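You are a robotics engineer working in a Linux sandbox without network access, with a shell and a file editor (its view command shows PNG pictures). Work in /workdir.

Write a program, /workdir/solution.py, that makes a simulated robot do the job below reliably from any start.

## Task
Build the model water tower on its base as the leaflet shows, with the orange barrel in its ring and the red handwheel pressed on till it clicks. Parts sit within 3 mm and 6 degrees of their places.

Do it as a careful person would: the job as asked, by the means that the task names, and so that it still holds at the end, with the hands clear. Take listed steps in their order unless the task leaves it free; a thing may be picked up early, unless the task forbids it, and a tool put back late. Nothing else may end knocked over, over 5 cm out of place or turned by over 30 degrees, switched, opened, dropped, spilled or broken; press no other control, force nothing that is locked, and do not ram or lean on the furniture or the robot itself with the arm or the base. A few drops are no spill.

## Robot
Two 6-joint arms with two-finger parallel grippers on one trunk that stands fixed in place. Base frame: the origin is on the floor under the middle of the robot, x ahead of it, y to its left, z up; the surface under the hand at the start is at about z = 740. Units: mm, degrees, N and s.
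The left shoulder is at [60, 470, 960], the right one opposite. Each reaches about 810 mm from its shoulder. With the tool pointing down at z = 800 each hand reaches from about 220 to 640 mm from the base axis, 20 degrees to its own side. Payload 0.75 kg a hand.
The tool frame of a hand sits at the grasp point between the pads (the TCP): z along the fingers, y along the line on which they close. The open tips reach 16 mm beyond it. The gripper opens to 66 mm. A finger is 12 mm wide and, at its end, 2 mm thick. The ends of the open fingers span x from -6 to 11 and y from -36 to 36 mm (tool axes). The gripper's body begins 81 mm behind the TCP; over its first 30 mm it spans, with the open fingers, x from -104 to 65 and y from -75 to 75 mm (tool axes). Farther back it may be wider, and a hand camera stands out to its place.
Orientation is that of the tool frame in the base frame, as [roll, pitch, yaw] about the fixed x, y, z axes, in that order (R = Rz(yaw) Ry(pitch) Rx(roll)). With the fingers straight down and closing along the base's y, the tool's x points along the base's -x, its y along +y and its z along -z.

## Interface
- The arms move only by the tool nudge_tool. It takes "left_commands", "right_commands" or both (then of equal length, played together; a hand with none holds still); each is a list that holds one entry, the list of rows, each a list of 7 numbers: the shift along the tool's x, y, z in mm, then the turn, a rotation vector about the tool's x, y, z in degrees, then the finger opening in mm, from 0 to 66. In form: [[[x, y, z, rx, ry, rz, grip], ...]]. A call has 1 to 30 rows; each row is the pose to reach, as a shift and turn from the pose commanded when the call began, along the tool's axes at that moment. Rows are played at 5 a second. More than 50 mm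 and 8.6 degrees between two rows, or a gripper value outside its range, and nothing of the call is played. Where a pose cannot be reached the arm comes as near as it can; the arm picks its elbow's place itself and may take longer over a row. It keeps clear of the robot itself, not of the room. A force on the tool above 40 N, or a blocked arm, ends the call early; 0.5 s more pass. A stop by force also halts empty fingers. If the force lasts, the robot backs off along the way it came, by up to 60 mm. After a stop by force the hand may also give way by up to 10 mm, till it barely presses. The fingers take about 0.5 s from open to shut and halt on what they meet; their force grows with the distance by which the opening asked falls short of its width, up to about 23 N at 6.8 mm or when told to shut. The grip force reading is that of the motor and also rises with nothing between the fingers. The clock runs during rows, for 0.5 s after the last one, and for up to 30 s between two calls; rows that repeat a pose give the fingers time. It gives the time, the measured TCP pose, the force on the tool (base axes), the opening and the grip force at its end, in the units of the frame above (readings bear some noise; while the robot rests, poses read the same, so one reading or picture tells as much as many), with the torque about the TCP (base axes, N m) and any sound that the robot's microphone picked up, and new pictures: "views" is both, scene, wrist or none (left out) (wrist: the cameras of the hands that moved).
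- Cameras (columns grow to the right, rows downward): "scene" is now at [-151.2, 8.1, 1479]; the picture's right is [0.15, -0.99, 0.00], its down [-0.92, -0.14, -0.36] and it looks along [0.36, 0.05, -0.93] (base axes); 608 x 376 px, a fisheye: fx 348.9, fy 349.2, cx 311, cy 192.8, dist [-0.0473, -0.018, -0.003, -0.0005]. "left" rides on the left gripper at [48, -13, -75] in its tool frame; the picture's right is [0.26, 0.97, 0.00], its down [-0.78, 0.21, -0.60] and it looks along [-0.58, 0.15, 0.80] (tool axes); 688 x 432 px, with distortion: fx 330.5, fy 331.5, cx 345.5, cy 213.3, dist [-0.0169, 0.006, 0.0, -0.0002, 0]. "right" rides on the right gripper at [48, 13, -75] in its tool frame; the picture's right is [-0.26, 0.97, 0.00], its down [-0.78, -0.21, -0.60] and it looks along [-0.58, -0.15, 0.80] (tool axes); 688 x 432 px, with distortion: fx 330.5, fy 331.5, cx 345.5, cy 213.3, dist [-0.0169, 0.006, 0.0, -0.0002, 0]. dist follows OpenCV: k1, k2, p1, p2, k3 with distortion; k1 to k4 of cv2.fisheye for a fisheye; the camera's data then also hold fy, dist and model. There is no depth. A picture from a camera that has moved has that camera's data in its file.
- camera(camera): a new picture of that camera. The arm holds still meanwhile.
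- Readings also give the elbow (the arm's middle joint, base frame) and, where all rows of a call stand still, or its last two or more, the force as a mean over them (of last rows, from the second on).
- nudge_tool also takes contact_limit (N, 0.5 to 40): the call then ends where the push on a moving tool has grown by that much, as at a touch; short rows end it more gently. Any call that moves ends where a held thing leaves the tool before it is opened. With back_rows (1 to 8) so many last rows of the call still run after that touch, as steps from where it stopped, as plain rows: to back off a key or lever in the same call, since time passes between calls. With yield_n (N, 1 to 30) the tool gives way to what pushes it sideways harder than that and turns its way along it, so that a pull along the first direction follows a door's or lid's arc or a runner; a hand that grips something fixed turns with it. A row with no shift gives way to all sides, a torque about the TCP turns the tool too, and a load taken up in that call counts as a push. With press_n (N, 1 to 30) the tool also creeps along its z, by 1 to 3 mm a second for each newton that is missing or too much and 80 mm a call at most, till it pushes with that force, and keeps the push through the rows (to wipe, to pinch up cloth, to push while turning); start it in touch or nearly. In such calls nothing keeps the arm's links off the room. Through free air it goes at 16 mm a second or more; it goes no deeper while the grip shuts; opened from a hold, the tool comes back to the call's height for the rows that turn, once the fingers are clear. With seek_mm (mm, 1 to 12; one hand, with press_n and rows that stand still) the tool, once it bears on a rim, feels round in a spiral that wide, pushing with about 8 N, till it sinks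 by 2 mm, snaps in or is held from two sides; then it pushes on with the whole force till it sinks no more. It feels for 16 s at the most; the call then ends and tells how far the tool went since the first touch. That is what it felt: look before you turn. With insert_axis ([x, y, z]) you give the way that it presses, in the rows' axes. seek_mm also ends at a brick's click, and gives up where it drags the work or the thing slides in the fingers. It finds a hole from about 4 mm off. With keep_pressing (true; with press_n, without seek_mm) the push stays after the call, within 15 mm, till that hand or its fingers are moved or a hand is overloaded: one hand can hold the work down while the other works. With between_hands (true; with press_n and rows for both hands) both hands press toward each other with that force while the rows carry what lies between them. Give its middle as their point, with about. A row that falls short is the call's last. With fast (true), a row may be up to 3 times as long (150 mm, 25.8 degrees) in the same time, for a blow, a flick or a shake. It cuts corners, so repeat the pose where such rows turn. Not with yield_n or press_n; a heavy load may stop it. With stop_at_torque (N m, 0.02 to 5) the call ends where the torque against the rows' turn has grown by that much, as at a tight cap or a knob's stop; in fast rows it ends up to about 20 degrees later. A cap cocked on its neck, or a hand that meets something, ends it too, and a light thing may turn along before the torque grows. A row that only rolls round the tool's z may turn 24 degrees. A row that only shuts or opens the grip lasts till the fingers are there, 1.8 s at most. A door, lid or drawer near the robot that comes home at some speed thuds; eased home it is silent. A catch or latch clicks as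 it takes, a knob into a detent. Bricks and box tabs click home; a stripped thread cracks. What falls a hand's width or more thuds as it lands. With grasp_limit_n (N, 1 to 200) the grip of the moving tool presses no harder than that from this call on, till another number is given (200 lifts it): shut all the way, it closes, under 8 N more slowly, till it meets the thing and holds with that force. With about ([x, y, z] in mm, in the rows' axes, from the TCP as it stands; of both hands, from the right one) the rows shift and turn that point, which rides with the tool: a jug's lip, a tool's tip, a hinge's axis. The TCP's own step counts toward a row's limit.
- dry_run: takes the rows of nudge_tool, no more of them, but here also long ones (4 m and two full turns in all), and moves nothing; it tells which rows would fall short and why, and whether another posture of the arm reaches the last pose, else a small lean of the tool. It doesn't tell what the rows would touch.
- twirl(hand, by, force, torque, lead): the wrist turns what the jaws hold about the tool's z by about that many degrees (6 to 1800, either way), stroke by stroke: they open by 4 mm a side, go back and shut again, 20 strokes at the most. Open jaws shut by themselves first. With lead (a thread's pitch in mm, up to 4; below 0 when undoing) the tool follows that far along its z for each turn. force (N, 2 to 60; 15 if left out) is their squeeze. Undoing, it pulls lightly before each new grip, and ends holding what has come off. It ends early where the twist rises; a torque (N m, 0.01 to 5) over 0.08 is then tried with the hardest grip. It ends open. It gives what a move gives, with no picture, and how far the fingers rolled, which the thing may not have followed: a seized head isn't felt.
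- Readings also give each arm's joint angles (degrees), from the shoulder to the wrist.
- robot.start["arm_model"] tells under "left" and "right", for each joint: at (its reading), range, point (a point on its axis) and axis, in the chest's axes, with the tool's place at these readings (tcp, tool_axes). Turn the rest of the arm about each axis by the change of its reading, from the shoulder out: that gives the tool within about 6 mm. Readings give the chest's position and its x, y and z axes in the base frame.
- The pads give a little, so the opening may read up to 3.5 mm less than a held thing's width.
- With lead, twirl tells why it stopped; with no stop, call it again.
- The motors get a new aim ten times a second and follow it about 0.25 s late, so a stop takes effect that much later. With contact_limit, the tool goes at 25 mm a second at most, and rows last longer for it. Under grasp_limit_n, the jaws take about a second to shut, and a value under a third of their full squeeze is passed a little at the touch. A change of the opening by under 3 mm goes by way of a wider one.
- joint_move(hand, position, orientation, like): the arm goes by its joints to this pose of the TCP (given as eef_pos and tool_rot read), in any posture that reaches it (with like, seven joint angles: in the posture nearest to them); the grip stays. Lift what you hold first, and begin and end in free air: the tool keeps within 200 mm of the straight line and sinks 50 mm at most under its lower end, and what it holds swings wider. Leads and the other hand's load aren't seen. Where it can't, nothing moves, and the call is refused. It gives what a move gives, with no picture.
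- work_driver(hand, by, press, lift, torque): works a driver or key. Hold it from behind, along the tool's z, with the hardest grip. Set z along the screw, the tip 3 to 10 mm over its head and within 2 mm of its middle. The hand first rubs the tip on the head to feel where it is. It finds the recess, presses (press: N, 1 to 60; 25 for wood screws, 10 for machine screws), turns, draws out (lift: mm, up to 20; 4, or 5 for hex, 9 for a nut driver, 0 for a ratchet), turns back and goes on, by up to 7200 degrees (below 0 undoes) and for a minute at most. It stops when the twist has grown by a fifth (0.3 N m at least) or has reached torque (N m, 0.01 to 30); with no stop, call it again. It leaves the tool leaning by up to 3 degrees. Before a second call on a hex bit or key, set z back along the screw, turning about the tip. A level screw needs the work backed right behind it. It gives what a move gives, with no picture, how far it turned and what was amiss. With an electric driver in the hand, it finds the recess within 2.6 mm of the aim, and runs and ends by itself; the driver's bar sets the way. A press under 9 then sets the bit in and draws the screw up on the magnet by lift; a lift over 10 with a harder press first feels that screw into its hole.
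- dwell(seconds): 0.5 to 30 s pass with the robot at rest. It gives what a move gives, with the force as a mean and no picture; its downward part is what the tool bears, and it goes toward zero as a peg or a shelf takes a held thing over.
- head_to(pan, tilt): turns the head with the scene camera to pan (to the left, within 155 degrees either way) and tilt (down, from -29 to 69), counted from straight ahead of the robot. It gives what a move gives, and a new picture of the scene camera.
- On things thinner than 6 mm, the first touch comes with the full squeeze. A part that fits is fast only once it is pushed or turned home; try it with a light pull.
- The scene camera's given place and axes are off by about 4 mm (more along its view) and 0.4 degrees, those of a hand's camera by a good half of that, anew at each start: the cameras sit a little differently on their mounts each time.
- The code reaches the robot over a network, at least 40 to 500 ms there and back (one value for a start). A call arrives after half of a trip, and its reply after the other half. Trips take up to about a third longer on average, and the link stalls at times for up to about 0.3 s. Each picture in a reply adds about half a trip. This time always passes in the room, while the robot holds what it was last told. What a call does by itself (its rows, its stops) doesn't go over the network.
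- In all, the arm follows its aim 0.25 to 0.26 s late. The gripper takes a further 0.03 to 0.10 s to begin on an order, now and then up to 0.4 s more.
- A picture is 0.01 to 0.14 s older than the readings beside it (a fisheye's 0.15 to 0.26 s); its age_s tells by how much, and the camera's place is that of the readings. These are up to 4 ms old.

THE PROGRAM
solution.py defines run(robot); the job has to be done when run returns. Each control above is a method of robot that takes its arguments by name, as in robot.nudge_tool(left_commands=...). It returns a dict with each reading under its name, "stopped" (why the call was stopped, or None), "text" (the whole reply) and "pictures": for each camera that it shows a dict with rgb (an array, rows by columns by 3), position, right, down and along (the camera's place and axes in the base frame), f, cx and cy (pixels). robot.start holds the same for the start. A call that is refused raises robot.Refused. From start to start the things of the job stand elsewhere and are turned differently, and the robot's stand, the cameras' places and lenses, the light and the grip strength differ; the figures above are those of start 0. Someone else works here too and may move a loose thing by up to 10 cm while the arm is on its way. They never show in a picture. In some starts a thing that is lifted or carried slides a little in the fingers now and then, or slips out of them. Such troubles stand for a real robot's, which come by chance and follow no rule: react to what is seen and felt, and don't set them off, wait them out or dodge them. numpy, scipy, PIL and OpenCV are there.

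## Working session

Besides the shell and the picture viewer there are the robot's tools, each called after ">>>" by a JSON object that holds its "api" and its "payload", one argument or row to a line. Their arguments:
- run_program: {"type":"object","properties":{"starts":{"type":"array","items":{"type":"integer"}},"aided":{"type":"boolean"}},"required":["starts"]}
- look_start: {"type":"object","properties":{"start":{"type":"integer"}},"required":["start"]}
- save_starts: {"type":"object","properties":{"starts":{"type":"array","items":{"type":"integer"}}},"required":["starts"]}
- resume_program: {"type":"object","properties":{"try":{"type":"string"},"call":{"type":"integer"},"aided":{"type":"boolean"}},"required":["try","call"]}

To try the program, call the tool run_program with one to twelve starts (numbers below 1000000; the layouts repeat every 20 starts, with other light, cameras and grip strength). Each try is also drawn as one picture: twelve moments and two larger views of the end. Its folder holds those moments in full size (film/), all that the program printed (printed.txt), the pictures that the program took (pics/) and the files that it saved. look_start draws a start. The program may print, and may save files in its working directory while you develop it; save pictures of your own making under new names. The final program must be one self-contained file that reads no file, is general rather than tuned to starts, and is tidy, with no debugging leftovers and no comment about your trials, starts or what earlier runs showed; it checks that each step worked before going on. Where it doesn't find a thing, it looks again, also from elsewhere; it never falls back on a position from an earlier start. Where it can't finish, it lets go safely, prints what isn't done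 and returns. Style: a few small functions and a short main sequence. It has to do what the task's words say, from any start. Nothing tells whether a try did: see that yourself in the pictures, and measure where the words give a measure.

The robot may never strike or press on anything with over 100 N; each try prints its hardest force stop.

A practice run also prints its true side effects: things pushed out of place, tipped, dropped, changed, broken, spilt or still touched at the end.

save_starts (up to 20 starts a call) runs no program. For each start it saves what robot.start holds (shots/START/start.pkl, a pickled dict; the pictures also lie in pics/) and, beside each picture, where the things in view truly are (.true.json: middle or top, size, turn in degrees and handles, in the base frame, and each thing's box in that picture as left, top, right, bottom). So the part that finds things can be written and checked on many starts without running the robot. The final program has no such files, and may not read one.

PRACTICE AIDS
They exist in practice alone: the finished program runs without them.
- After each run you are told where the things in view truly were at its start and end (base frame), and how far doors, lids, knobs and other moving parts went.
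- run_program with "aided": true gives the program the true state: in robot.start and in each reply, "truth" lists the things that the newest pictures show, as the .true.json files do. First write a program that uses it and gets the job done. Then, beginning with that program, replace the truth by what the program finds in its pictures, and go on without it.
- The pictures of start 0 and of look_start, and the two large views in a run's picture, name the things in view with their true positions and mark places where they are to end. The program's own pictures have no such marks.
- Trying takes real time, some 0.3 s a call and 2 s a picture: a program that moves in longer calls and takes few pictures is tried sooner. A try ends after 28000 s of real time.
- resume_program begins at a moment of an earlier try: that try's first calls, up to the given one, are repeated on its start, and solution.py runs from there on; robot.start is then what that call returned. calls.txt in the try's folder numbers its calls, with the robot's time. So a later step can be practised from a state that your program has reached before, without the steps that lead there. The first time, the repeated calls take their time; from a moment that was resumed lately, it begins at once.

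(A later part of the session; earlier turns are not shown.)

```bash
cd /workdir/dev; cat vis.py
```

```text
from geom import *


# ---------------------------------------------------------------- pictures

BORDER = 72
BLUR = (0.3, 0.2)
# The logarithms of red / green, blue / green and brightness, against the table's:
# a paint's pale end, its deep end, and its scatter in hue and in brightness.
PAINTS = {'table': ((0, 0, 0.1), (0.02, -0.04, -0.25), 0.035, 0.15),
          'wood': ((0.11, -0.16, 0.15), (0.2, -0.45, -0.3), 0.04, 0.2),
          'paper': ((0.02, 0, 0.35), (0.06, -0.1, 0.1), 0.05, 0.15),
          'ground': ((0.1, -0.27, -0.25), (0.2, -0.65, -0.65), 0.07, 0.2),
          'stone': ((0.04, -0.06, -0.1), (0.2, -0.55, -1.3), 0.05, 0.3),
          'steel': ((0.02, 0.04, -0.25), (0.1, -0.12, -1.3), 0.06, 0.25),
          'deck': ((0.17, -0.25, -0.6), (0.29, -0.6, -0.95), 0.06, 0.3),
          'cream': ((0.08, -0.14, 0), (0.25, -0.5, -0.7), 0.06, 0.25),
          'green': ((-0.1, -0.4, -0.75), (-0.5, -1.1, -1.4), 0.16, 0.3),
          'blue': ((-0.05, 0.03, -0.6), (-0.7, 0.5, -1.2), 0.12, 0.35),
          'yellow': ((0.17, -0.55, -0.2), (0.33, -2.3, -0.6), 0.12, 0.3),
          'rust': ((0.35, -0.35, -0.7), (0.75, -1.6, -1.3), 0.14, 0.3),
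          'orange': ((0.5, -0.7, -0.35), (0.8, -2.0, -0.7), 0.16, 0.3),
          'brick': ((0.85, -0.45, -0.7), (1.3, -0.9, -0.8), 0.2, 0.3),
          'red': ((0.6, -0.1, -0.45), (1.8, -0.5, -1.1), 0.18, 0.4),
          'dark': ((0.2, -0.3, -0.9), (0.3, -0.4, -2.5), 0.3, 0.4)}
RIVALS = {'green': {'cream'}, 'cream': {'green'}, 'red': {'orange'}, 'orange': {'brick'}}


class View:
    """One picture with its lens and its colour gradients."""

    def __init__(self, picture, eye=None):
        self.rgb, self.eye = picture['rgb'], eye
        self.focal = np.array([picture['f'], picture['fy']])
        self.centre = np.array([picture['cx'], picture['cy']])
        self.dist, self.fisheye = picture['dist'], picture['model'] == 'fisheye'
        self.size = np.array(self.rgb.shape[1::-1])
        self.smooth = cv2.GaussianBlur(self.rgb.astype(np.float32), (0, 0), 0.7)
        tones = cv2.transform(self.smooth, np.float32([[0.33, 0.34, 0.33], [0.7, -0.7, 0], [0.35, 0.35, -0.7]]))
        tones[..., 1:] = cv2.GaussianBlur(tones[..., 1:], (0, 0), 0.7)
        level = cv2.GaussianBlur(tones[..., 0], (0, 0), 7)[..., None] + 15
        self.slopes = [cv2.Sobel(tones, cv2.CV_32F, dx, 1 - dx, scale=1 / 8) / level for dx in (1, 0)]
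        self.floor = max(0.018, 2.2 * np.median(norm(self.slopes[0][::4, ::4], axis=2)))
        logs = np.log(self.smooth + 4)
        self.colours = np.dstack([logs[..., 0] - logs[..., 1], logs[..., 2] - logs[..., 1], np.log(tones[..., 0] + 4)])
        self.white, self.maps = np.float32([0.03, -0.07, 5.0]), {}

    def project(self, points):
        x, y, z = np.moveaxis(points, -1, 0)
        z = np.maximum(z, 1.0)
        x, y, k = x / z, y / z, self.dist
        rr = x * x + y * y
        if self.fisheye:
            r = np.sqrt(rr) + 1e-9
            a = np.arctan(r)
            gain = a * (1 + k[0] * a ** 2 + k[1] * a ** 4 + k[2] * a ** 6 + k[3] * a ** 8) / r
            flat = x * gain, y * gain
        else:
            rr = np.minimum(rr, 3)
            gain = 1 + k[0] * rr + k[1] * rr ** 2 + k[4] * rr ** 3
            flat = (x * gain + 2 * k[2] * x * y + k[3] * (rr + 2 * x * x),
                    y * gain + 2 * k[3] * x * y + k[2] * (rr + 2 * y * y))
        return np.stack(flat, -1) * self.focal + self.centre

    def inside(self, pixels, border=4):
        return ((pixels > border) & (pixels < self.size - 1 - border)).all(-1)

    def balance(self, points):
        """Takes the commonest greyish colour at these points (camera frame) for the table's."""
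        pixels = self.project(points)
        x, y = pixels[self.inside(pixels)].astype(int).T
        colours = self.colours[y, x][self.colours[y, x, 2] > 4.1]
        for width in (0.15, 0.1, 0.06):
            alike = norm((colours - self.white)[:, :2], axis=1) < width
            if alike.sum() > 60:
                self.white = np.median(colours[alike], 0)

    def likeness(self, paint):
        pale, deep, hue, brightness = PAINTS[paint]
        scale = np.float32([hue, hue, brightness])
        away, span = (self.colours - self.white - np.float32(pale)) / scale, np.float32(np.subtract(deep, pale)) / scale
        away -= np.clip(away @ span / (span @ span), 0, 1)[..., None] * span
        return np.exp(-0.5 * np.einsum('...i,...i', away, away))

    def shows(self, paint):
        """How surely each pixel shows a paint rather than table, wood or a rival paint, 0 to 1."""
        if paint not in self.maps:
            rivals = sum(map(self.likeness, {paint, 'table', 'wood', *RIVALS.get(paint, ())}))
            sure = cv2.morphologyEx(self.likeness(paint) / (rivals + 0.1), cv2.MORPH_CLOSE, np.ones((5, 5)))
            self.maps[paint] = np.pad(sure, BORDER)
        return self.maps[paint]

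    def strength(self, slope_x, slope_y, nx, ny):
        """How clear an edge with the normal (nx, ny) is, 0 to 1, with its raw and its signed contrast."""
        across = slope_x * nx + slope_y * ny
        power = (across ** 2).sum(-1)
        stray = ((slope_y * nx - slope_x * ny) ** 2).sum(-1)
        return power / (power + 4 * stray + self.floor ** 2), np.sqrt(power), across[..., 0]

    def edges(self, direction):
        """Edge strength for one of eight directions, on the ridges of the contrast only."""
        if direction not in self.maps:
            nx, ny = np.float32(turn(2, 22.5 * direction)[:2, 0])
            clear, contrast, _ = self.strength(*self.slopes, nx, ny)
            ahead, behind = (cv2.warpAffine(contrast, np.float32([[1, 0, s * nx], [0, 1, s * ny]]), tuple(self.size))
                             for s in (1, -1))
            ridge = clear * ((contrast >= ahead) & (contrast >= behind))
            self.maps[direction] = np.pad(cv2.GaussianBlur(ridge, (0, 0), 1.5), BORDER)
        return self.maps[direction]

    def swept(self, maps, pixels, reach):
        """The mean of the maps, each at its pixel, for shifts by every second pixel within the reach."""
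        dx, dy = reach
        at = np.clip(pixels.round().astype(int) + BORDER, reach, self.size - 1 + 2 * BORDER - reach)
        total = np.zeros((dy + 1, dx + 1), np.float32)
        for image, (x, y) in zip(maps, at):
            total += image[y - dy:y + dy + 1:2, x - dx:x + dx + 1:2]
        return total / max(len(at), 1)

    def edge_score(self, pixels, normal, reach):
        directions = np.round(np.arctan2(normal[:, 1], normal[:, 0]) / np.pi * 8).astype(int) % 8
        return self.swept(map(self.edges, directions), pixels, reach)

    def painted(self, shape, index, T, reach=(0, 0)):
        """How well patches of a shape at T show their paints."""
        return self.swept(map(self.shows, shape.paints[index]), self.project(apply(T, shape.patches[index])), reach)

    def paint_score(self, shape, index, T, reach=(0, 0)):
        """The same, where the shape's main paint must show and must end at its outline."""
        corners = self.project(apply(T, shape.corners))
        rays = spins(16)[:, :2, 0]
        rim = corners[(corners @ rays.T).argmax(0)]
        halo = rim + rays * (3 + 0.08 * np.ptp(rim, axis=0).min())
        main = shape.solids[0].paint
        return (np.sqrt(self.painted(shape, index, T, reach) * self.painted(shape, index[shape.paints[index] == main], T, reach))
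                * (1 - self.swept(repeat(self.shows(main)), halo, reach)))


def lookup(image, pixels):
    return cv2.remap(image, pixels.astype(np.float32), None, cv2.INTER_LINEAR, borderMode=cv2.BORDER_REPLICATE)


def unscreened(points, screens):
    """Which points (camera frame) have none of the screens before them."""
    seen = np.ones(len(points), bool)
    for hulls, place, margin in screens:
        back = inv(place)
        local = apply(back, points)
        for hull in hulls:
            seen[seen] = ~hull.hides(back[:3, 3], local[seen], margin)
    return seen


def facing_edges(shape, T):
    """Indices of the edge points of a shape at T (camera frame) that face the camera."""
    faces = (np.einsum('nkj,nj->nk', shape.normals, inv(T)[:3, 3] - shape.points) > 0).sum(1)
    return np.flatnonzero(np.select([shape.kind == SMOOTH, shape.kind == GROOVE], [faces == 1, faces == 2], faces > 0))


def visible(view, shape, T, screens, limit=450):
    """Those of them that the view should show."""
    eye, index = inv(T)[:3, 3], facing_edges(shape, T)
    index = thinned(index[view.inside(view.project(apply(T, shape.points[index])))], 3 * limit)
    for i, hull in enumerate(shape.hulls):
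        index = index[(shape.owner[index] == i) | ~hull.hides(eye, shape.points[index], -0.25)]
    return thinned(index[unscreened(apply(T, shape.points[index]), screens)], limit)


def visible_patches(view, shape, T, screens):
    points = apply(T, shape.patches + 0.3 * shape.facing)
    facing = (shape.facing @ T[:3, :3].T * unit(points)).sum(1) < -0.25
    index = np.flatnonzero(facing & view.inside(view.project(points)))
    return index[unscreened(points[index], [(shape.hulls, T, 0), *screens])]


def outline(view, shape, index, T):
    """Pixels and normals of edge points, how they move, and which side should be brighter.

    They move with the pose, and as blur makes the thing look fatter, all over or toward one end."""
    local = shape.points[index]
    points = apply(T, local)
    pixels = view.project(points)
    motion = np.stack([view.project(points + 0.1 * axis) - pixels for axis in T[:3, :3].T], -1) * 10
    normal = unit(np.einsum('nij,nj->ni', motion, shape.along[index]))[:, ::-1] * [1, -1]
    shift = np.einsum('ni,nij->nj', normal, motion)
    faces = shape.normals[index]
    facing = np.einsum('nkj,nj->nk', faces, unit(inv(T)[:3, 3] - local))
    swap = faces[:, 0, 2] > faces[:, 1, 2]
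    upper, lower = np.where(swap[:, None, None], faces, faces[:, ::-1]).transpose(1, 0, 2)
    onto_upper = upper * (upper * lower).sum(1, keepdims=True) - lower
    known = (upper[:, 2] - lower[:, 2] > 0.25) & ((facing.min(1) > 0.1) & (shape.kind[index] == RIDGE)
                                                  | (shape.kind[index] == MOUTH))
    brighter = np.sign((shift * onto_upper).sum(1)) * known
    outward = np.sign((shift * faces.sum(1)).sum(1)) * (facing.prod(1) < 0)
    height = (local[:, 2] - local[:, 2].mean()) / (local[:, 2].std() + 5)
    return pixels, normal, np.c_[shift, np.radians(np.cross(local, shift)), outward, outward * height], brighter


def edge_peaks(view, pixels, normal, brighter, reach):
    """Offsets along the normals of the picture's edges, and how clear each is."""
    offsets = np.arange(-reach - 1, reach + 2.0)
    at = pixels[:, None] + offsets[:, None] * normal[:, None]
    clear, contrast, signed = view.strength(*(lookup(s, at) for s in view.slopes),
                                            normal[:, 0, None, None], normal[:, 1, None, None])
    before, here, after = contrast[:, :-2], contrast[:, 1:-1], contrast[:, 2:]
    peak = (here > before) & (here >= after)
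    fine = np.where(peak, (after - before) / (4 * here - 2 * before - 2 * after + 1e-9), 0)
    clear = np.where(signed * brighter[:, None] < 0, 0.15 * clear, clear)
    return offsets[1:-1] + fine, clear[:, 1:-1] * peak


def refine(view, shape, index, prior, stiffness, T, widths=(2.5, 1.6, 1.1, 0.8)):
    """Pulls the edges of a shape onto the picture's. Gives the pose, its information and the match."""
    weight, stiffness = shape.weight[index], block_diag(stiffness, np.diag(1 / np.square(BLUR)))
    worth = min(1.0, 40 / weight.sum()) / 0.4 ** 2
    for width in widths:
        pixels, normal, jacobian, brighter = outline(view, shape, index, T)
        offsets, clear = edge_peaks(view, pixels, normal, brighter, int(2.5 * width + 1))
        away, step = np.r_[twist(inv(prior) @ T), 0, 0], np.zeros(8)
        for _ in range(3):
            pull = clear * np.exp(-0.5 * ((offsets - (jacobian @ step)[:, None]) / width) ** 2)
            match = pull.max(1)
            pull = pull ** 2 * (weight / ((pull ** 2).sum(1) + 0.08))[:, None] * worth / max(1, width) ** 2
            information = jacobian.T @ (jacobian * pull.sum(1)[:, None])
            step = np.linalg.solve(information + stiffness, jacobian.T @ (pull * offsets).sum(1) - stiffness @ away)
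        T = T @ moved(step[:6])
    blurred = information[:6, 6:] @ inv((information + stiffness)[6:, 6:]) @ information[6:, :6]
    return T, information[:6, :6] - blurred, match @ weight / weight.sum()


def guesses(view, shape, index, T, spread):
    """Poses within the spread round T that put the outline on many edges, each with its score."""
    index = thinned(index, 160)
    local, root = shape.points[index], np.linalg.cholesky(spread)
    pixels = view.project(apply(T, local))
    motion = np.stack([view.project(apply(T @ moved(0.05 * step), local)) - pixels for step in root.T], -1) * 20
    shift = motion.mean(0)
    cloud = shift @ shift.T + 1e-3 * np.eye(2)
    reach = 2 * np.minimum(1.6 * np.sqrt(np.diag(cloud)), 35).round().astype(int)
    grid = np.stack(np.meshgrid(*(np.arange(-r, r + 1, 2) for r in reach)), -1)
    unlikely = np.einsum('...i,ij,...j', grid, inv(cloud), grid)
    others = np.linalg.svd(shift)[2][2:].T
    _, sizes, modes = np.linalg.svd((motion @ others).reshape(-1, 4) / np.sqrt(len(index)), full_matrices=False)
    warps = np.array(list(product(*(np.arange(-n, n + 1) * 3 / size for size in sizes for n in [min(int(0.8 * size + 0.3), 4)]))))
    warps = warps[np.argsort(norm(warps, axis=1))[:60]]
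    if len(warps) == 1 and reach.max() < 3:
        return []
    found = []
    for warp in warps:
        step = others @ modes.T @ warp
        pixels, normal, _, _ = outline(view, shape, index, T @ moved(root @ step))
        score = view.edge_score(pixels, normal, reach) * np.exp(-0.015 * (unlikely + warp @ warp)).astype(np.float32)
        tops = score == cv2.dilate(score, np.ones((3, 3)))
        found += [(value, T @ moved(root @ (step + shift.T @ inv(cloud) @ at)))
                  for value, at in sorted(zip(score[tops], grid[tops]), key=lambda top: -top[0])[:3]]
    return found


def fit(view, shape, prior, spread, screens=(), starts=(np.eye(4),), count=5):
    """The best pose of a shape near a prior one (camera frame): pose, information, match, points used."""
    stiffness, trials, found = inv(spread), [], []
    for start in starts:
        index = visible(view, shape, prior @ start, screens)
        if len(index) >= 20:
            trials += [(score, T, index) for score, T in [(1, prior @ start)] + guesses(view, shape, index, prior @ start, spread)]
    for _, T, index in sorted(trials, key=lambda trial: -trial[0])[:count + len(starts)]:
        T, _, match = refine(view, shape, index, prior, stiffness, T, (2.5, 1.6, 1.1))
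        away = twist(inv(prior) @ T)
        found.append((match - 0.003 * away @ stiffness @ away, T))
    if found:
        T = max(found, key=lambda f: f[0])[1]
        index = visible(view, shape, T, screens)
        if len(index) >= 20:
            return *refine(view, shape, index, prior, stiffness, T, (2.0, 1.3, 0.9, 0.8)), len(index)
    return prior, np.zeros((6, 6)), 0.0, 0
```

```bash
cd /workdir/dev; cat cell.py
```

```text
from kit import *
from vis import *


# ---------------------------------------------------------------- keeping clear

TABLE, CLUTTER = 740, 16
ROOM = [brick('dark', (-300, 195), (-700, 700), (700, 840)).hull, brick('dark', (0, 900), (-900, -640), (700, 1300)).hull]
FOREARM_HULL = brick('dark', (-30, 30), (-30, 30), (-260, 30)).hull
FAR = 30
JOINT_SWAY = np.array([3, 3, 2, 1, 1, 0.5])
JOINT_STEPS = np.array([size * unit(np.array(step)) / JOINT_SWAY for size in (6, 18) for step in product((-1, 0, 1), repeat=6)
                        if 0 < np.count_nonzero(step) < 4])
WIGGLE = np.array([(0.45 * np.sin(a), 0, 0.6 + 0.7 * np.cos(a), 0, 0, 0) for a in np.radians(range(0, 1000, 60))])
GRID = 4
BENCH_X, BENCH_Y = range(255, 800, GRID), range(-640, 560, GRID)
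BENCH = np.array(list(product(BENCH_X, BENCH_Y, [TABLE])), float)


class Trouble(Exception):
    """A step didn't go as it should."""


class Lost(Trouble):
    def __init__(self, name):
        super().__init__(f'the {name} is not where it should be')
        self.name = name


def clearance(scene, centres, radii, floor=TABLE):
    """The least gap between each set of balls and the table or the hulls of a scene, up to FAR."""
    gaps = np.minimum(centres[..., 2] - floor - radii, FAR)
    radii = np.broadcast_to(radii, gaps.shape)
    for hulls, T in scene:
        corners = apply(T, np.vstack([hull.corners for hull in hulls]))
        near = np.maximum(corners.min(0) - centres, centres - corners.max(0)).max(-1) - radii < FAR
        if near.any():
            local = apply(inv(T), centres[near])
            gaps[near] = np.minimum(gaps[near], np.min([hull.gap(local) for hull in hulls], 0) - radii[near])
    return gaps.min(-1)


def arm_scene(hand, q, opening):
    frames = joint_frames(hand, q)
    return [(BODY_HULLS + finger_hulls(round(opening)), frames[-1]), ([FOREARM_HULL], frames[3])]


def stepped(hand, corners, length, angle):
    """Postures along straight lines between the corners, no farther apart than that; the first is left out."""
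    path = []
    for start, end in zip(corners, corners[1:]):
        T = forward(hand, np.linspace(start, end, 5))
        steps = twist(inv(T[:-1]) @ T[1:])
        count = 4 * max(norm(steps[:, :3], axis=1).max() / length, norm(steps[:, 3:], axis=1).max() / angle)
        path += list(np.linspace(start, end, int(count) + 2)[1:])


def park_posture(hand):
    return inverse(hand, shifted(pointing(0, 5)[0], np.add(SHOULDER[hand], (240, 0, 120)) * [1, 0.85, 1]))


# ---------------------------------------------------------------- the robot and its room

class Cell:
    def __init__(self, robot):
        self.robot, self.belief = robot, Belief()
        self.known, self.command, self.width = [], {}, {}
        self.grip = dict.fromkeys(HANDS, OPEN)
        self.aim, self.side, self.trim, self.whites, self.gripped = {}, {}, {}, {}, {}
        self.clicked, self.tried, self.bare = False, [], np.zeros((len(BENCH_X), len(BENCH_Y)))
        self.take(robot.start)

    def call(self, control, **arguments):
        try:
            reply = getattr(self.robot, control)(**arguments)
        except self.robot.Refused as refusal:
            raise Trouble(f'{control} was refused: {refusal}')
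        self.take(reply)
        return reply

    def take(self, reply):
        for sound in re.findall('click|snap|pop', ' '.join(re.findall('heard.*', reply.get('text', '')))):
            self.clicked = sound != 'pop'
        for hand in HANDS if 'left_eef_pos' in reply else ():
            T = pose(reply[hand + '_eef_pos'], Rotation.from_euler('xyz', reply[hand + '_tool_rot'], True).as_rotvec(True))
            self.belief.read(hand, inverse(hand, T))
            self.width[hand] = reply[hand + '_gripper_width']

    def put(self, name, parent, T, spread):
        self.belief.set(name, parent, T, spread)
        self.known += [name] * (name not in self.known)

    def where(self, name):
        return self.belief.where(name)

    def held(self, hand):
        return [name for name in self.known if self.belief.parent[name] == hand]

    def root(self, name):
        """The loose thing that carries the named one, or that one itself."""
        return self.root(self.belief.parent[name]) if self.belief.parent[name] in THINGS else name

    def family(self, name):
        """A thing and all that it carries."""
        return [name] + [member for other in self.known if self.belief.parent[other] == name for member in self.family(other)]

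    def scene(self, without=()):
        """The hulls of the things and of the arms, each group with its pose."""
        things = [(THINGS[name].hulls, self.where(name)) for name in self.known
                  if name not in without and self.belief.parent[name] not in without]
        return things + [part for hand in HANDS if hand not in without
                         for part in arm_scene(hand, self.belief.posture(hand), self.width[hand])]

    def bare_around(self, points):
        """How far the table is bare around the places under the points."""
        cells = np.clip(((points - BENCH[0])[..., :2] / GRID).round(), 0, np.subtract(self.bare.shape, 1)).astype(int)
        return self.bare[cells[..., 0], cells[..., 1]]

    def room_for(self, hand, q, scene, opening=None, loaded=True):
        """The clearance of an arm, and of what it holds, in each of the postures."""
        balls = [hand_balls(round(opening or self.width[hand]))]
        for name in self.held(hand) if loaded else ():
            points = apply(self.belief.value[name], thinned(THINGS[name].shape.points, 80))
            balls.append(np.c_[points, np.ones(len(points))])
        centres, radii = arm_balls(hand, q, np.vstack(balls))
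        over_clutter = (radii > 12) & (self.bare_around(centres) < radii)
        return clearance(scene + [(ROOM, np.eye(4))], centres, radii, TABLE + CLUTTER * over_clutter)

    # moving

    def restart(self, hand):
        """Gives the arm a known command that holds it where it is."""
        q = self.aim[hand] = self.belief.joints[hand]
        self.command[hand], self.side[hand], self.trim[hand] = q - friction_band(hand, q)[0], np.zeros(6), np.zeros(6)
        T = forward(hand, self.command[hand])
        self.call('joint_move', hand=hand, position=T[:3, 3].tolist(),
                  orientation=Rotation.from_matrix(T[:3, :3]).as_euler('xyz', True).tolist())

    def play(self, hand, commands):
        """Sends joint commands as rows of nudge_tool."""
        commands = stepped(hand, [self.command[hand], *commands], 46, 8)
        for first in range(0, len(commands), 30):
            batch = commands[first:first + 30]
            rows = twist(inv(forward(hand, self.command[hand])) @ forward(hand, batch))
            rows = np.c_[rows, np.full(len(rows), self.grip[hand])]
            stopped = self.call('nudge_tool', **{hand + '_commands': [rows.tolist()]})['stopped']
            self.command[hand] = batch[-1]
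            for arm in HANDS if stopped else ():
                self.restart(arm)
            for name in self.held(hand):
                if 'left the tool' in str(stopped) or self.width[hand] < self.gripped[hand] - 2.2:
                    self.put(name, None, self.where(name), np.ones(6))
                    raise Trouble(f'the {name} slipped out')
            if stopped:
                raise Trouble(f'the {hand} arm was stopped: {stopped}')

    def follow(self, hand, path, free=True):
        """Leads the arm through true postures; each joint's command runs ahead by its friction.

        What a move in free air falls short by is made up for in the next one."""
        wanted = path - self.belief.value[hand + ' joints']
        middle, half = friction_band(hand, wanted)
        sides = []
        for step in np.diff(np.vstack([self.belief.joints[hand] if free else self.aim[hand], wanted]), axis=0):
            self.side[hand] = np.where(abs(step) > 0.03, np.sign(step), self.side[hand])
            sides.append(self.side[hand])
        trims = self.trim[hand] * 0.93 ** np.arange(len(path))[:, None]
        self.aim[hand] = wanted[-1]
        self.play(hand, wanted - middle + sides * half + trims)
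        if free:
            bias = trims[-1] + wanted[-1] - self.belief.joints[hand]
            self.trim[hand], self.aim[hand] = np.clip(0.6 * bias, -0.7, 0.7), self.belief.joints[hand]
            if abs(bias[:3]).max() > 2:
                self.restart(hand)

    def wiggle(self, hand, size):
        """Leads the tool round in small circles by the waist and the elbow, which give less than the shoulder does."""
        self.play(hand, self.command[hand] + size * WIGGLE)

    def relax(self, hand):
        """Takes the load off the arm's joints."""
        q = self.aim[hand] = self.belief.joints[hand]
        self.side[hand] = np.zeros(6)
        self.play(hand, [q - friction_band(hand, q)[0] + self.trim[hand] / 2])

    def posture_for(self, hand, T):
        q = inverse(hand, T @ inv(self.belief.value[hand]))
        if np.isnan(q).any() or (q < LOWEST - 5).any() or (q > HIGHEST + 4).any():
            raise Trouble(f'the {hand} arm cannot reach far enough')
        return q

    def slide(self, hand, T, step=12, free=True):
        """Moves the tool along a straight line; unless it is free, from where it was last sent."""
        start = self.where(hand)
        if not free:
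            start = forward(hand, self.aim[hand] + self.belief.value[hand + ' joints']) @ self.belief.value[hand]
        way = twist(inv(start) @ T)
        count = int(max(norm(way[:3]) / step, norm(way[3:]) / 4)) + 1
        poses = np.array([start @ moved(way * (i + 1) / count) for i in range(count)])
        self.follow(hand, self.posture_for(hand, poses), free)

    def settle(self, hand, T, point, within, tries=4):
        """Corrects the tool's pose until a point that rides with it (base frame, at the goal) is in place."""
        for _ in range(tries):
            error = self.where(hand) @ inv(T)
            miss = apply(error, [point])[0] - point
            if norm(miss * [1, 1, 0.3]) < within and norm(twist(error)[3:]) < within:
                return
            self.slide(hand, T, 6)

    def is_clear(self, hand, corners, scene):
        path = np.vstack([corners[0], stepped(hand, corners, 12, 4)])
        gaps = self.room_for(hand, path, scene)
        covered = np.r_[0, np.cumsum(norm(np.diff(forward(hand, path)[:, :3, 3], axis=0), axis=1))]
        wanted = np.minimum(gaps[0] + 0.15 * covered, gaps[-1] + 0.15 * (covered[-1] - covered))
        return (gaps > np.minimum(wanted, 20) - 2).all()

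    def ways_out(self, hand, q, scene):
        """Postures in the open, above or behind a given one, that can be reached from it in a straight line."""
        T = forward(hand, q)
        ways = np.vstack([(0, 0, 1), -T[:3, 2], -pointing(np.arange(0, 360, 45), 45)[:, :3, 2]])
        vias = np.vstack([inverse(hand, shifted([T] * len(ways), size * ways)) for size in (45, 110, 190)])
        vias = np.vstack([vias, q - [(0, 8, 0, 0, 0, 0), (0, 16, -4, 0, 0, 0), (0, 28, -10, 0, 0, 0)]])
        vias = vias[np.isfinite(strain(vias))]
        return [[via] for via in vias if self.room_for(hand, via, scene) > 18 and self.is_clear(hand, [q, via], scene)]

    def way_home(self, hand, q, scene):
        """Corners of a way to the parking posture that winds toward ever more room, if one is found."""
        home, corners = park_posture(hand), [q]
        for _ in range(25):
            if self.is_clear(hand, [corners[-1], home], scene):
                return corners + [home]
            steps = corners[-1] + JOINT_STEPS
            merit = np.minimum(self.room_for(hand, steps, scene), 24) - 0.08 * norm((steps - home) * JOINT_SWAY, axis=1) - strain(steps)
            clear = (step for step in steps[np.argsort(-merit)[:20]] if self.is_clear(hand, [corners[-1], step], scene))
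            corners += islice(clear, 1)

    def route(self, hand, goal):
        """Corners of a clear way to a posture, if there is one: straight, or by way of postures in the open."""
        scene, start = self.scene([hand]), self.belief.posture(hand)
        if self.is_clear(hand, [start, goal], scene):
            return [start, goal]
        routes = [[start, *out, *middle, *back, goal] for out, middle, back in
                  product([[], *self.ways_out(hand, start, scene)], ([], [park_posture(hand)]), [[], *self.ways_out(hand, goal, scene)])]
        blocked = set()
        for corners in sorted(routes, key=lambda r: norm(np.diff(r, axis=0) * JOINT_SWAY, axis=1).sum()):
            for leg in zip(map(tuple, corners), map(tuple, corners[1:])):
                if leg in blocked or not self.is_clear(hand, np.array(leg), scene):
                    blocked.add(leg)
                    break
            else:
                return corners
        out, back = self.way_home(hand, start, scene), self.way_home(hand, goal, scene)
        return out and back and out + back[-2::-1]

    def travel(self, hand, goal):
        corners, path = self.route(hand, goal), []
        if corners is None and not self.held(OTHER[hand]) and self.route(OTHER[hand], park_posture(OTHER[hand])):
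            self.park(OTHER[hand])
            corners = self.route(hand, goal)
        if corners is None:
            raise Trouble(f'there is no clear way for the {hand} arm')
        for start, end in zip(corners, corners[1:]):
            line = np.vstack([start, stepped(hand, [start, end], 40, 7.5)])
            path += [0.6 * line[0] + 0.4 * line[1], *line[1:-1], 0.3 * line[-2] + 0.7 * line[-1], line[-1]]
        self.follow(hand, np.array(path))

    def park(self, hand):
        if abs(self.belief.posture(hand) - park_posture(hand)).max() > 8:
            self.travel(hand, park_posture(hand))

    def make_room(self, hand, postures):
        """Parks the other arm if it is in the way of these postures."""
        other = OTHER[hand]
        if self.room_for(hand, postures, arm_scene(other, self.belief.posture(other), self.width[other])).min() < FAR - 5:
            self.park(other)

    def set_grip(self, hand, opening):
        if opening != self.grip[hand]:
            self.grip[hand] = opening
            self.play(hand, [self.command[hand]] * 3)

    # seeing

    def picture(self, camera):
        return self.view(camera, self.call('camera', camera=camera)['pictures'][camera])

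    def view(self, camera, picture):
        view = View(picture, camera + ' eye')
        if camera not in HANDS:
            axes = Rotation.from_matrix(np.transpose([picture[key] for key in ('right', 'down', 'along')]))
            self.belief.set(view.eye, None, pose(picture['position'], axes.as_rotvec(True)), [4, 4, 6, 0.4, 0.4, 0.4])
        view.white = self.whites.get(camera, view.white)
        view.balance(apply(inv(self.where(view.eye)), BENCH[::9]))
        self.whites[camera] = view.white
        return view

    def screens(self, eye, without):
        back = inv(self.where(eye))
        own = self.belief.parent[eye]
        scene = [(THINGS[name].hulls, self.where(name)) for name in self.known if name not in without]
        for hand in HANDS:
            scene += ([(finger_hulls(round(self.width[hand])), self.where(hand))] if hand == own else
                      arm_scene(hand, self.belief.posture(hand), self.width[hand]))
        return [(hulls, back @ T, 0.7) for hulls, T in scene]

    def measure(self, view, name, strict=False):
        """Fits a thing near where it is believed to be. None: not in view; False: not there."""
        prior, spread = self.belief.between(view.eye, name), self.belief.doubt(view.eye, name)[0]
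        shape, screens = THINGS[name].shape, self.screens(view.eye, [name])
        T, information, match, count = fit(view, shape, prior, spread, screens)
        if count < 30:
            return None
        if match < 0.36 or strict and (match < 0.42 or view.painted(shape, visible_patches(view, shape, T, screens), T) < 0.2):
            return False
        self.belief.update(view.eye, name, T, information)
        return True

    def measure_mount(self, view, hand):
        """Learns from the open fingers how the camera sits on the hand."""
        prior, spread = self.belief.between(view.eye, hand), self.belief.doubt(view.eye, hand)[0]
        T, information, match, _ = fit(view, finger_shape(), prior, spread, starts=[pose((0, 0, z)) for z in (-3, 0, 3)])
        if match > 0.45:
            self.belief.update(view.eye, hand, T, information / 4)


# ---------------------------------------------------------------- viewpoints

GAZE = unit(np.array([0, -0.2, 1]))
VIEW_TURNS = every(pointing(np.arange(0, 360, 20), [0, 12, 24, 36, 48, 60, 72]), turn(2, [0, 40, -40, 90, -90]))


def in_sight(eye, points, scene):
    """Which points a hand's camera at that pose has between its open fingers, with nothing before them."""
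    x, y, z = apply(inv(eye), points).T
    seen = (abs(y) < 0.6 * z) & ((abs(x) < 0.3 * z) | (y < -0.3 * z) & (abs(x) < 0.9 * z))
    for hulls, T in scene:
        back = inv(T)
        for hull in hulls:
            seen &= ~hull.hides((back @ eye)[:3, 3], apply(back, points), -0.5)
    return seen


def viewpoint(cell, hand, points, scene, distance=170, elevation=45, unlike=(), hiding=()):
    """The cost and the best posture from which a hand's camera sees the points broadside, along none of the unlike lines."""
    eyes = VIEW_TURNS @ MOUNT[hand]
    sights = np.tile(eyes[:, :3, :3] @ GAZE, (4, 1))
    reach = distance * np.repeat([1, 1.3, 1.7, 2.2], len(eyes))
    tools = shifted(np.tile(VIEW_TURNS, (4, 1, 1)), points.mean(0) - reach[:, None] * sights - np.tile(eyes[:, :3, 3], (4, 1)))
    q = inverse(hand, tools)
    cost = (strain(q) + 2.5 * (reach / distance - 1) + ((np.degrees(np.arcsin(-sights[:, 2])) - elevation) / 25) ** 2
            + np.nan_to_num(abs(q - cell.belief.posture(hand)).max(1)) / 200)
    thin = inv(np.cov(points.T) + 4 * np.eye(3))
    cost += 2 * (1 - np.sqrt(np.einsum('ni,ij,nj->n', sights, thin, sights) / np.linalg.eigvalsh(thin)[-1]))
    for sight in unlike:
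        cost += 3 * np.exp(-(norm(sights - sight, axis=1) / 0.5) ** 2)
    order, best = np.argsort(cost)[:np.isfinite(cost).sum()], (np.inf, None)
    batches = (order[first:first + 150] for first in range(0, len(order), 150))
    roomy = (i for batch in batches for i in batch[cell.room_for(hand, q[batch], scene, OPEN) > 22])
    for i in islice(roomy, 150):
        if cost[i] >= best[0]:
            break
        seen = in_sight(tools[i] @ MOUNT[hand], points, hiding).mean()
        if seen > 0.3 and cost[i] + 8 * (1 - seen) < best[0]:
            best = cost[i] + 8 * (1 - seen), q[i]
    return best
```

```bash
cd /workdir/dev; cat find.py plan.py
```

```text
from cell import *


# ---------------------------------------------------------------- finding loose things

TILE = 30
DEV = {}  # DEV
NOWHERE = pose((0, 0, -1000))
Sighting = namedtuple('Sighting', 'score guess spread seen information')


def forget(cell, name):
    cell.put(name, None, NOWHERE, np.ones(6))


def is_missing(cell, name):
    return cell.where(name)[2, 3] < 0


def whole_shape(cell, name):
    """The shape of a thing with all that it carries."""
    if len(cell.family(name)) == 1:
        return THINGS[name].shape
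    return Shape([copy(solid).move(cell.belief.between(name, member))
                  for member in cell.family(name) for solid in THINGS[member].shape.solids], 3)


def middle_of(shape, T):
    return apply(T, shape.patches).mean(-2)


def rough_spread(name, T, shift):
    """The covariance of a pose that is known only roughly; the thing rests on the table or on something flat."""
    thing = THINGS[name]
    level = inv(T) @ pose(middle_of(thing.shape, T))
    spread = scatter([shift, shift, thing.lean + 1, thing.lean, thing.lean, min(10, 500 / thing.shape.radius)], level)
    keep = np.diag([1, 1, 1, 1, 1, 0.01 if thing.round else 1])
    return keep @ spread @ keep + 0.01 * np.eye(6)


def tile_places(view, eye, places):
    """Those of the places that lie about a tile apart in a picture."""
    pixels = view.project(apply(inv(eye), places))
    places, tiles = places[view.inside(pixels)], pixels[view.inside(pixels)] / (2 * TILE - 4)
    order = np.argsort(norm(tiles % 1 - 0.5, axis=1))
    return places[order][np.unique(tiles[order].astype(int), axis=0, return_index=True)[1]]


def resting_poses(thing, rests):
    """The poses in which a thing can lie with its middle over the origin."""
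    poses = np.vstack([every(spins(24)[:24 // thing.turns if tilt(rest) % 180 < 1 else 24], rest) for rest in rests])
    return shifted(poses, middle_of(thing.shape, poses) * [-1, -1, 0])


def matches(view, eye, shape, T):
    """The best shifts along the table of a shape at T, within a tile of the picture: (score, pose)."""
    seen = inv(eye) @ T
    patches = np.flatnonzero((shape.facing @ seen[:3, :3].T * unit(apply(seen, shape.patches))).sum(1) < -0.25)
    paint = view.paint_score(shape, thinned(patches, 60), seen, (TILE, TILE))
    index = facing_edges(shape, seen) if paint.max() > 0.25 else []
    if len(index) < 12:
        return []
    score = paint * view.edge_score(*outline(view, shape, thinned(index, 120), seen)[:2], (TILE, TILE))
    middle, *moves = view.project(apply(inv(eye), middle_of(shape, T) + np.eye(3, k=-1)))
    back = np.linalg.pinv(np.array(moves) - middle)
    rows, columns = np.nonzero(score == cv2.dilate(score, np.ones((5, 5))))
    return [(score[y, x], shifted(T, [*(2 * np.array([x, y]) - TILE) @ back, 0]))
            for y, x in sorted(zip(rows, columns), key=lambda at: -score[at])[:2]]


def likely_poses(cell, view, name, shape, places, count):
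    """The poses, clear of other things, in which a thing would look most like some part of a picture."""
    thing, eye = THINGS[name], cell.where(view.eye)
    heights = (0,) if thing.lean < 1 else (2, 15) if view.eye != 'scene eye' else (9,)
    trials = [match for place, height, T in product(tile_places(view, eye, places), heights, resting_poses(thing, thing.rests))
              for match in matches(view, eye, shape, shifted(raised(T, height), place))]
    screens, poses = [(hulls, T, -1) for hulls, T, _ in cell.screens(view.eye, cell.family(name))], []
    for _, T in sorted(trials, key=lambda match: -match[0])[:300]:
        middle = middle_of(shape, T)
        crowd = sum(norm(middle_of(shape, other) - middle) < max(shape.radius, 45) for other in poses)
        if len(poses) < count and crowd < 4 and len(around(middle, 40)) and unscreened(apply(inv(eye), [middle]), screens)[0]:
            poses.append(T)
    return poses


def above_table(shape, T):
    return raised(T, max(0, TABLE - apply(T, shape.corners)[:, 2].min()))


def leaning(shape, T):
    """Poses near T in which a thing leans this way or that, as on the edge of a board."""
    middle = pose(middle_of(shape, T))
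    poses = middle @ spins(6) @ turn(1, 10) @ inv(spins(6)) @ inv(middle) @ T
    return [T, *(above_table(shape, P) for P in poses)]


def sightings(cell, view, name, places=BENCH, count=14, hints=()):
    """Where a picture seems to show a loose thing, the best first."""
    shape, eye = whole_shape(cell, name), cell.where(view.eye)
    screens, others = cell.screens(view.eye, cell.family(name)), cell.scene(cell.family(name))

    def judge(guess):
        spread, J = rough_spread(name, guess, 4 + 0.06 * shape.radius), cell.belief.jacobian(view.eye, guess)
        T, information, edges, used = fit(view, shape, inv(eye) @ guess, spread + J @ cell.belief.cov @ J.T, screens)
        paint = view.paint_score(shape, visible_patches(view, shape, T, screens), T).item()
        apart = np.mean(clearance(others, apply(eye @ T, shape.patches)[:, None], 0) > -5)
        DEV[edges * paint * apart * min(1, used / 40)] = edges, paint, apart, used  # DEV
        return Sighting(edges * paint * apart * min(1, used / 40), guess, spread, T, information)

    found = sorted(map(judge, [*hints, *likely_poses(cell, view, name, shape, places, count)]), key=lambda s: -s.score)
    if found and found[0].score > 0.06 and THINGS[name].lean > 1 and view.eye != 'scene eye':
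        found[0] = max([found[0], *map(judge, leaning(shape, eye @ found[0].seen))], key=lambda s: s.score)
        if THINGS[name].turns == 1:
            found[0] = max(map(judge, eye @ found[0].seen @ spins(4)), key=lambda s: s.score)
    return found


def adopt(cell, view, name, sighting):
    cell.put(name, None, sighting.guess, sighting.spread)
    cell.belief.update(view.eye, name, sighting.seen, sighting.information)


def around(point, radius):
    return BENCH[norm((BENCH - point)[:, :2], axis=1) < radius]


def overview(cell):
    for hand in HANDS:
        with suppress(Trouble):
            cell.park(hand)
    return cell.view('scene', cell.call('head_to', pan=0, tilt=48)['pictures']['scene'])


def close_up(cell, points, without=(), hands=HANDS, **options):
    """A picture of the points by the hand that gets the best view of them, if any does."""
    scene, hiding = cell.scene(HANDS), cell.scene([*without, *HANDS])
    choices = [(*viewpoint(cell, hand, points, scene, hiding=hiding, **options), hand) for hand in hands]
    _, q, hand = min(choices, key=lambda choice: choice[0])
    if q is not None:
        with suppress(Trouble):
            cell.make_room(hand, q[None])
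            cell.travel(hand, q)
            cell.set_grip(hand, OPEN)
            return cell.picture(hand)


def views_of(cell, name, count, hands=HANDS, elevation=55):
    """Close-ups of a thing from different sides."""
    shape, sights = THINGS[name].shape, []
    for _ in range(count):
        view = close_up(cell, apply(cell.where(name), thinned(shape.points, 16)), cell.family(name), hands,
                        distance=150 + 0.7 * shape.radius, elevation=elevation, unlike=sights)
        if view:
            sights.append(cell.where(view.eye)[:3, :3] @ GAZE)
            yield view


def confirm(cell, name, guess):
    """Whether a thing is seen near a guessed pose, and in the same pose from another side."""
    thing, spotted, doubts = THINGS[name], False, 0
    cell.put(name, None, guess, rough_spread(name, guess, 8))
    for view in views_of(cell, name, 4):
        best = sightings(cell, view, name, around(middle_of(thing.shape, guess), 50), 4, [cell.where(name)])[0]
        if spotted and (best.score < thing.score or norm(thing.offset(cell.where(name), cell.where(view.eye) @ best.seen)) < 30) \
                and cell.measure(view, name, True):
            return True
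        if best.score >= thing.score:
            adopt(cell, view, name, best)
            spotted = True
            continue
        doubts += 1 if spotted or best.score > 0.6 * thing.score else 2
        if doubts > 1 + spotted:
            break
    return False


def candidates(cell, view, name, places, least):
    """The poses at different spots in which a picture seems to show a thing."""
    shape, poses = THINGS[name].shape, []
    for sighting in sightings(cell, view, name, places):
        T = cell.where(view.eye) @ sighting.seen
        if sighting.score > least and all(norm(middle_of(shape, T) - middle_of(shape, other)) > 15 + 0.3 * shape.radius
                                          for other in poses):
            poses.append(T)
    return poses


def guesses_for(cell, name):
    """Poses in which a thing may be: as it was, as the head's camera sees it, as the hands see it all over the table."""
    last, unseen = cell.where(name), BENCH[::37]
    if not is_missing(cell, name):
        yield last
    forget(cell, name)
    yield from candidates(cell, overview(cell), name, BENCH, 0.1)[:4]
    while len(unseen) > 60:
        forget(cell, name)
        nearest = unseen[norm(unseen - last[:3, 3], axis=1).argmin()]
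        place = unseen[norm(unseen - nearest, axis=1) < 170].mean(0)
        view = close_up(cell, thinned(around(place, 60), 12), distance=340, elevation=70)
        unseen = unseen[(norm(unseen - place, axis=1) > 70) & (norm(unseen - nearest, axis=1) > 40)]
        if view:
            unseen = unseen[~in_sight(cell.where(view.eye), unseen, []) | (norm(unseen - place, axis=1) > 230)]
            yield from candidates(cell, view, name, around(place, 260), THINGS[name].score + 0.02)[:2]


def find(cell, name):
    """Looks for a thing until it is found, or until the whole table has been searched."""
    if any(confirm(cell, name, guess) for guess in guesses_for(cell, name)):
        return True
    forget(cell, name)
    return False


def locate(cell, name):
    if not (find(cell, name) or find(cell, name)):
        raise Trouble(f'the {name} is nowhere to be seen')
from find import *


# ---------------------------------------------------------------- where things go, and by which grip

class Seat:
    """A part's place in the frame of the tower's base, or in the room if nothing holds it.

    On the way down the part passes gates: (height above the place, what holds the gate, more things to go by).
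    A catch may hold it up so far above its place; it may seem to stop short by the slack, having slid unseen.
    Where nothing leads it in, it enters tipped."""

    def __init__(self, holder, place, *gates, rise=30, catch=0, slack=0, tipped=False):
        self.holder, self.place, self.gates = holder, pose(place) if np.ndim(place) == 1 else place, gates
        self.rise = max([rise] + [gate[0] + 20 for gate in gates])
        self.catch, self.slack, self.tipped = catch, slack, tipped

    def on(self, holder):
        return inv(SEATS[holder].place) @ self.place if holder in SEATS else self.place

    def where(self, cell, holder=None):
        return cell.where(holder or self.holder) @ self.on(holder or self.holder)


SEATS = {**{leg: Seat('base', np.add(corner, (0, 0, 15.2)), (16.1, 'base')) for leg, corner in zip(LEGS, CORNERS)},
         'frame': Seat('base', (0, 0, 68.2), (61.5, 'base', *LEGS)),
         'platform': Seat('frame', (0, 0, 119.1), (10.6, 'frame', *LEGS)),
         'ladder': Seat('base', np.add(SLOT, (0, 0, 15.2)), (108.9, 'platform'), (10, 'base'), slack=6.2),
         'pipe': Seat('base', (0, 0, 15.2), (118.9, 'platform'), (14.1, 'base')),
         'green': Seat('platform', (0, 0, 124.1), (10, 'platform'), rise=48),
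         'cream': Seat('green', (0, 0, 160.1), (7, 'green', 'platform')),
         'roof': Seat('cream', (0, 0, 196.1), (7, 'cream', 'green')),
         'wheel': Seat('base', np.add(VALVE, (0, 0, 30.5)), (8.8, 'base'), catch=3),
         'barrel': Seat('base', np.add(RING, (0, 0, 15.2)), (5.5, 'base'), tipped=True)}
BACK = 50
TAKING, LEAVING = 16, 8
RELAY = 3
Move = namedtuple('Move', 'hand grip seat rise symmetry')


def opening_for(width, slack):
    return min(OPEN, round(width + slack))


def grip_costs(cell, name, T, rise, scene, slack):
    """How awkward it is to grip a thing at T and to lift it, by hand, symmetry and grip. What was tried is shunned."""
    thing = THINGS[name]
    tools = every(T, thing.symmetries, [grip.tool for grip in thing.grips])
    openings, extra = np.tile([(opening_for(grip.width, slack), grip.cost / 2) for grip in thing.grips],
                              (len(thing.symmetries), 1)).T
    costs, down = np.full((2, len(tools)), np.inf), np.flatnonzero(tools[:, 2, 2] < 0.05)
    tools, openings, extra = tools[down], openings[down], extra[down]
    stations = np.array([tools, tools @ pose((0, 0, -BACK / 2)), tools @ pose((0, 0, -BACK)), raised(tools, rise)])
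    for side, hand in enumerate(HANDS):
        q = inverse(hand, stations)
        cost, gap = strain(q).max(0) + 2 * (1 + tools[:, 2, 2]) + extra, np.zeros(len(tools))
        for tried in (tool for by, tool in cell.tried if by == hand):
            cost += 0.75 * np.exp(-(((tools - tried) * [1.6, 1.6, 1.6, 0.025]) ** 2).sum((1, 2)))
        for opening in set(openings[np.isfinite(cost)]):
            usable = np.isfinite(cost) & (openings == opening)
            gap[usable] = cell.room_for(hand, q[:, usable], scene, opening, False).min(0)
        costs[side, down] = np.where(gap > 0, cost + 2 / (1 + abs(gap) / 2), np.inf)
    return costs.reshape(2, len(thing.symmetries), -1)


def map_bare_table(cell):
    """Notes how far each place on the table is from anything but the table and the tower's base."""
    view = overview(cell)
    points = apply(inv(cell.where(view.eye)), BENCH)
    x, y = np.clip(view.project(points), 0, view.size - 1).astype(int).T
    hue, brightness = (view.colours[y, x] - view.white)[:, :2], (view.colours[y, x] - view.white)[:, 2]
    under = ~unscreened(points, [(THINGS['base'].hulls, cell.belief.between(view.eye, 'base'), 9)])
    bare = (norm(hue - (0.01, -0.03), axis=1) < 0.12) & (-0.8 < brightness) & (brightness < 0.3) | under
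    grid = cv2.medianBlur(bare.reshape(len(BENCH_X), -1).astype(np.uint8), 5)
    cell.bare = GRID * cv2.distanceTransform(np.pad(grid, 1), cv2.DIST_L2, 3)[1:-1, 1:-1]


def fits_on_table(cell, name, T, scene, margin):
    points = apply(T, np.vstack([THINGS[name].shape.patches[::3], THINGS[name].shape.corners[::3]]))
    return cell.bare_around(points).min() > margin and clearance(scene, points, 0, floor=0) > margin


def stops_for(cell, name, scene):
    """Free places, handy for both arms or for one, at which a thing can be put down and gripped anew."""
    thing, stops = THINGS[name], []
    poses = resting_poses(thing, [thing.rests[-1 if thing.shape.corners[:, 2].max() > 100 else 0]])[::2]
    spots = BENCH[((BENCH - BENCH[0]) % (7 * GRID) == 0).all(1)]
    for hands in (HANDS, ['left'], ['right']):
        handy = sorted(spots, key=lambda spot: max(abs(norm(spot - SHOULDER[hand]) - 450) for hand in hands))
        free = (T for spot in handy for T in shifted(poses, spot) if fits_on_table(cell, name, T, scene, 14))
        stops += [Seat(None, T) for T in islice(free, 3 * len(poses) + 20)]
    return stops


def plan_move(cell, name, seat):
    """The next move of a thing toward its seat: straight there, or to a stop on the table."""
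    thing, scene = THINGS[name], cell.scene([name, *HANDS])
    rise = seat.rise if norm((cell.where(name) - seat.where(cell))[:2, 3]) < 30 else thing.lift
    here = grip_costs(cell, name, above_table(thing.shape, cell.where(name)), rise, scene, TAKING)
    seats, costs = [seat], [grip_costs(cell, name, seat.where(cell), seat.rise, scene, LEAVING)]
    if (here.min(1) + costs[0].min(1)).min() > RELAY + 3 and name != 'base':
        map_bare_table(cell)
        seats += stops_for(cell, name, scene)
        costs += [grip_costs(cell, name, stop.place, stop.rise, scene, TAKING) for stop in seats[1:]]
    table = np.min(costs, 2)
    onward = np.r_[0, np.full(len(seats) - 1, np.inf)][:, None, None]
    for _ in range(3):
        onward[1:, 0, 0] = (table[1:] + (table + onward).min(0)).min((1, 2)) + RELAY + 4 * (name in RACK_PLACES)
    total = here.min(1) + table + onward
    if not np.isfinite(total.min()):
        raise Trouble(f'there is no way to grip the {name}')
    stop, side, index = np.unravel_index(total.argmin(), total.shape)
    first, second = (thing.symmetries[cost[side, :, index].argmin()] for cost in (here, costs[stop]))
    hand, grip = HANDS[side], thing.grips[index]
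    cell.tried += [(hand, cell.where(name) @ first @ grip.tool), (hand, seats[stop].where(cell) @ second @ grip.tool)]
    return Move(hand, grip._replace(tool=second @ grip.tool), seats[stop], rise, first @ inv(second))


def building_cost(cell, base, taking, limit):
    """How awkward it would be to build on a base at that pose; the count ends at the limit."""
    tower = [(THINGS['base'].hulls, base)] + [(THINGS[name].hulls, base @ seat.place) for name, seat in SEATS.items()]
    around, total = [(THINGS[name].hulls, cell.where(name)) for name in ('rack', 'leaflet')], 0
    for name in ('wheel', 'ladder', 'barrel', *LEGS, 'pipe', 'platform', 'frame'):
        scene = around + tower[:list(SEATS).index(name) + 1]
        there = grip_costs(cell, name, base @ SEATS[name].place, SEATS[name].rise, scene, LEAVING).min(1)
        relayed = np.inf if name in RACK_PLACES else taking[name].min() + there.min() + RELAY
        total += max(0, min((taking[name] + there).min(), relayed) - 1)
        if total >= limit:
            break
    return total


def best_base_pose(cell):
    """Where the base should stand for the arms to reach every seat; as near as may be to where it is."""
    start, scene = cell.where('base'), cell.scene(['base', *HANDS])
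    taking = {name: grip_costs(cell, name, cell.where(name), THINGS[name].lift,
                               cell.scene(['base', *HANDS, *list(SEATS)[:i + 1]]), TAKING).min(1)
              for i, name in enumerate(SEATS)}
    holding = grip_costs(cell, 'base', start, THINGS['base'].lift, scene, TAKING).min(1)
    best = building_cost(cell, start, taking, np.inf), None
    shifts = [(0, 0), (-42, 0), (42, 0), *product([-22, -85, -125, -160], (0, 18, 36, -18, -36))]
    moves = [(3 + norm(shift) / 50 + abs(angle) / 40 + 5 * (norm(shift) > 45 or abs(angle) > 27), shift, angle)
             for shift, angle in product(shifts, (0, 13, -13, 26, -26, 55, -55, 85, -85))]
    for cost, shift, angle in sorted(moves):
        *way, T = (shifted(start @ turn(2, share * angle), share * np.r_[shift, 0]) for share in (0.25, 0.5, 0.75, 1))
        if cost < best[0] and fits_on_table(cell, 'base', T, scene, 5) \
                and all(fits_on_table(cell, 'base', on_way, scene, 0) for on_way in way) \
                and np.isfinite((holding + grip_costs(cell, 'base', T, THINGS['base'].lift, scene, LEAVING).min(1)).min()):
            best = min(best, (cost + building_cost(cell, T, taking, best[0] - cost), T), key=lambda b: b[0])
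    return best[1]
```

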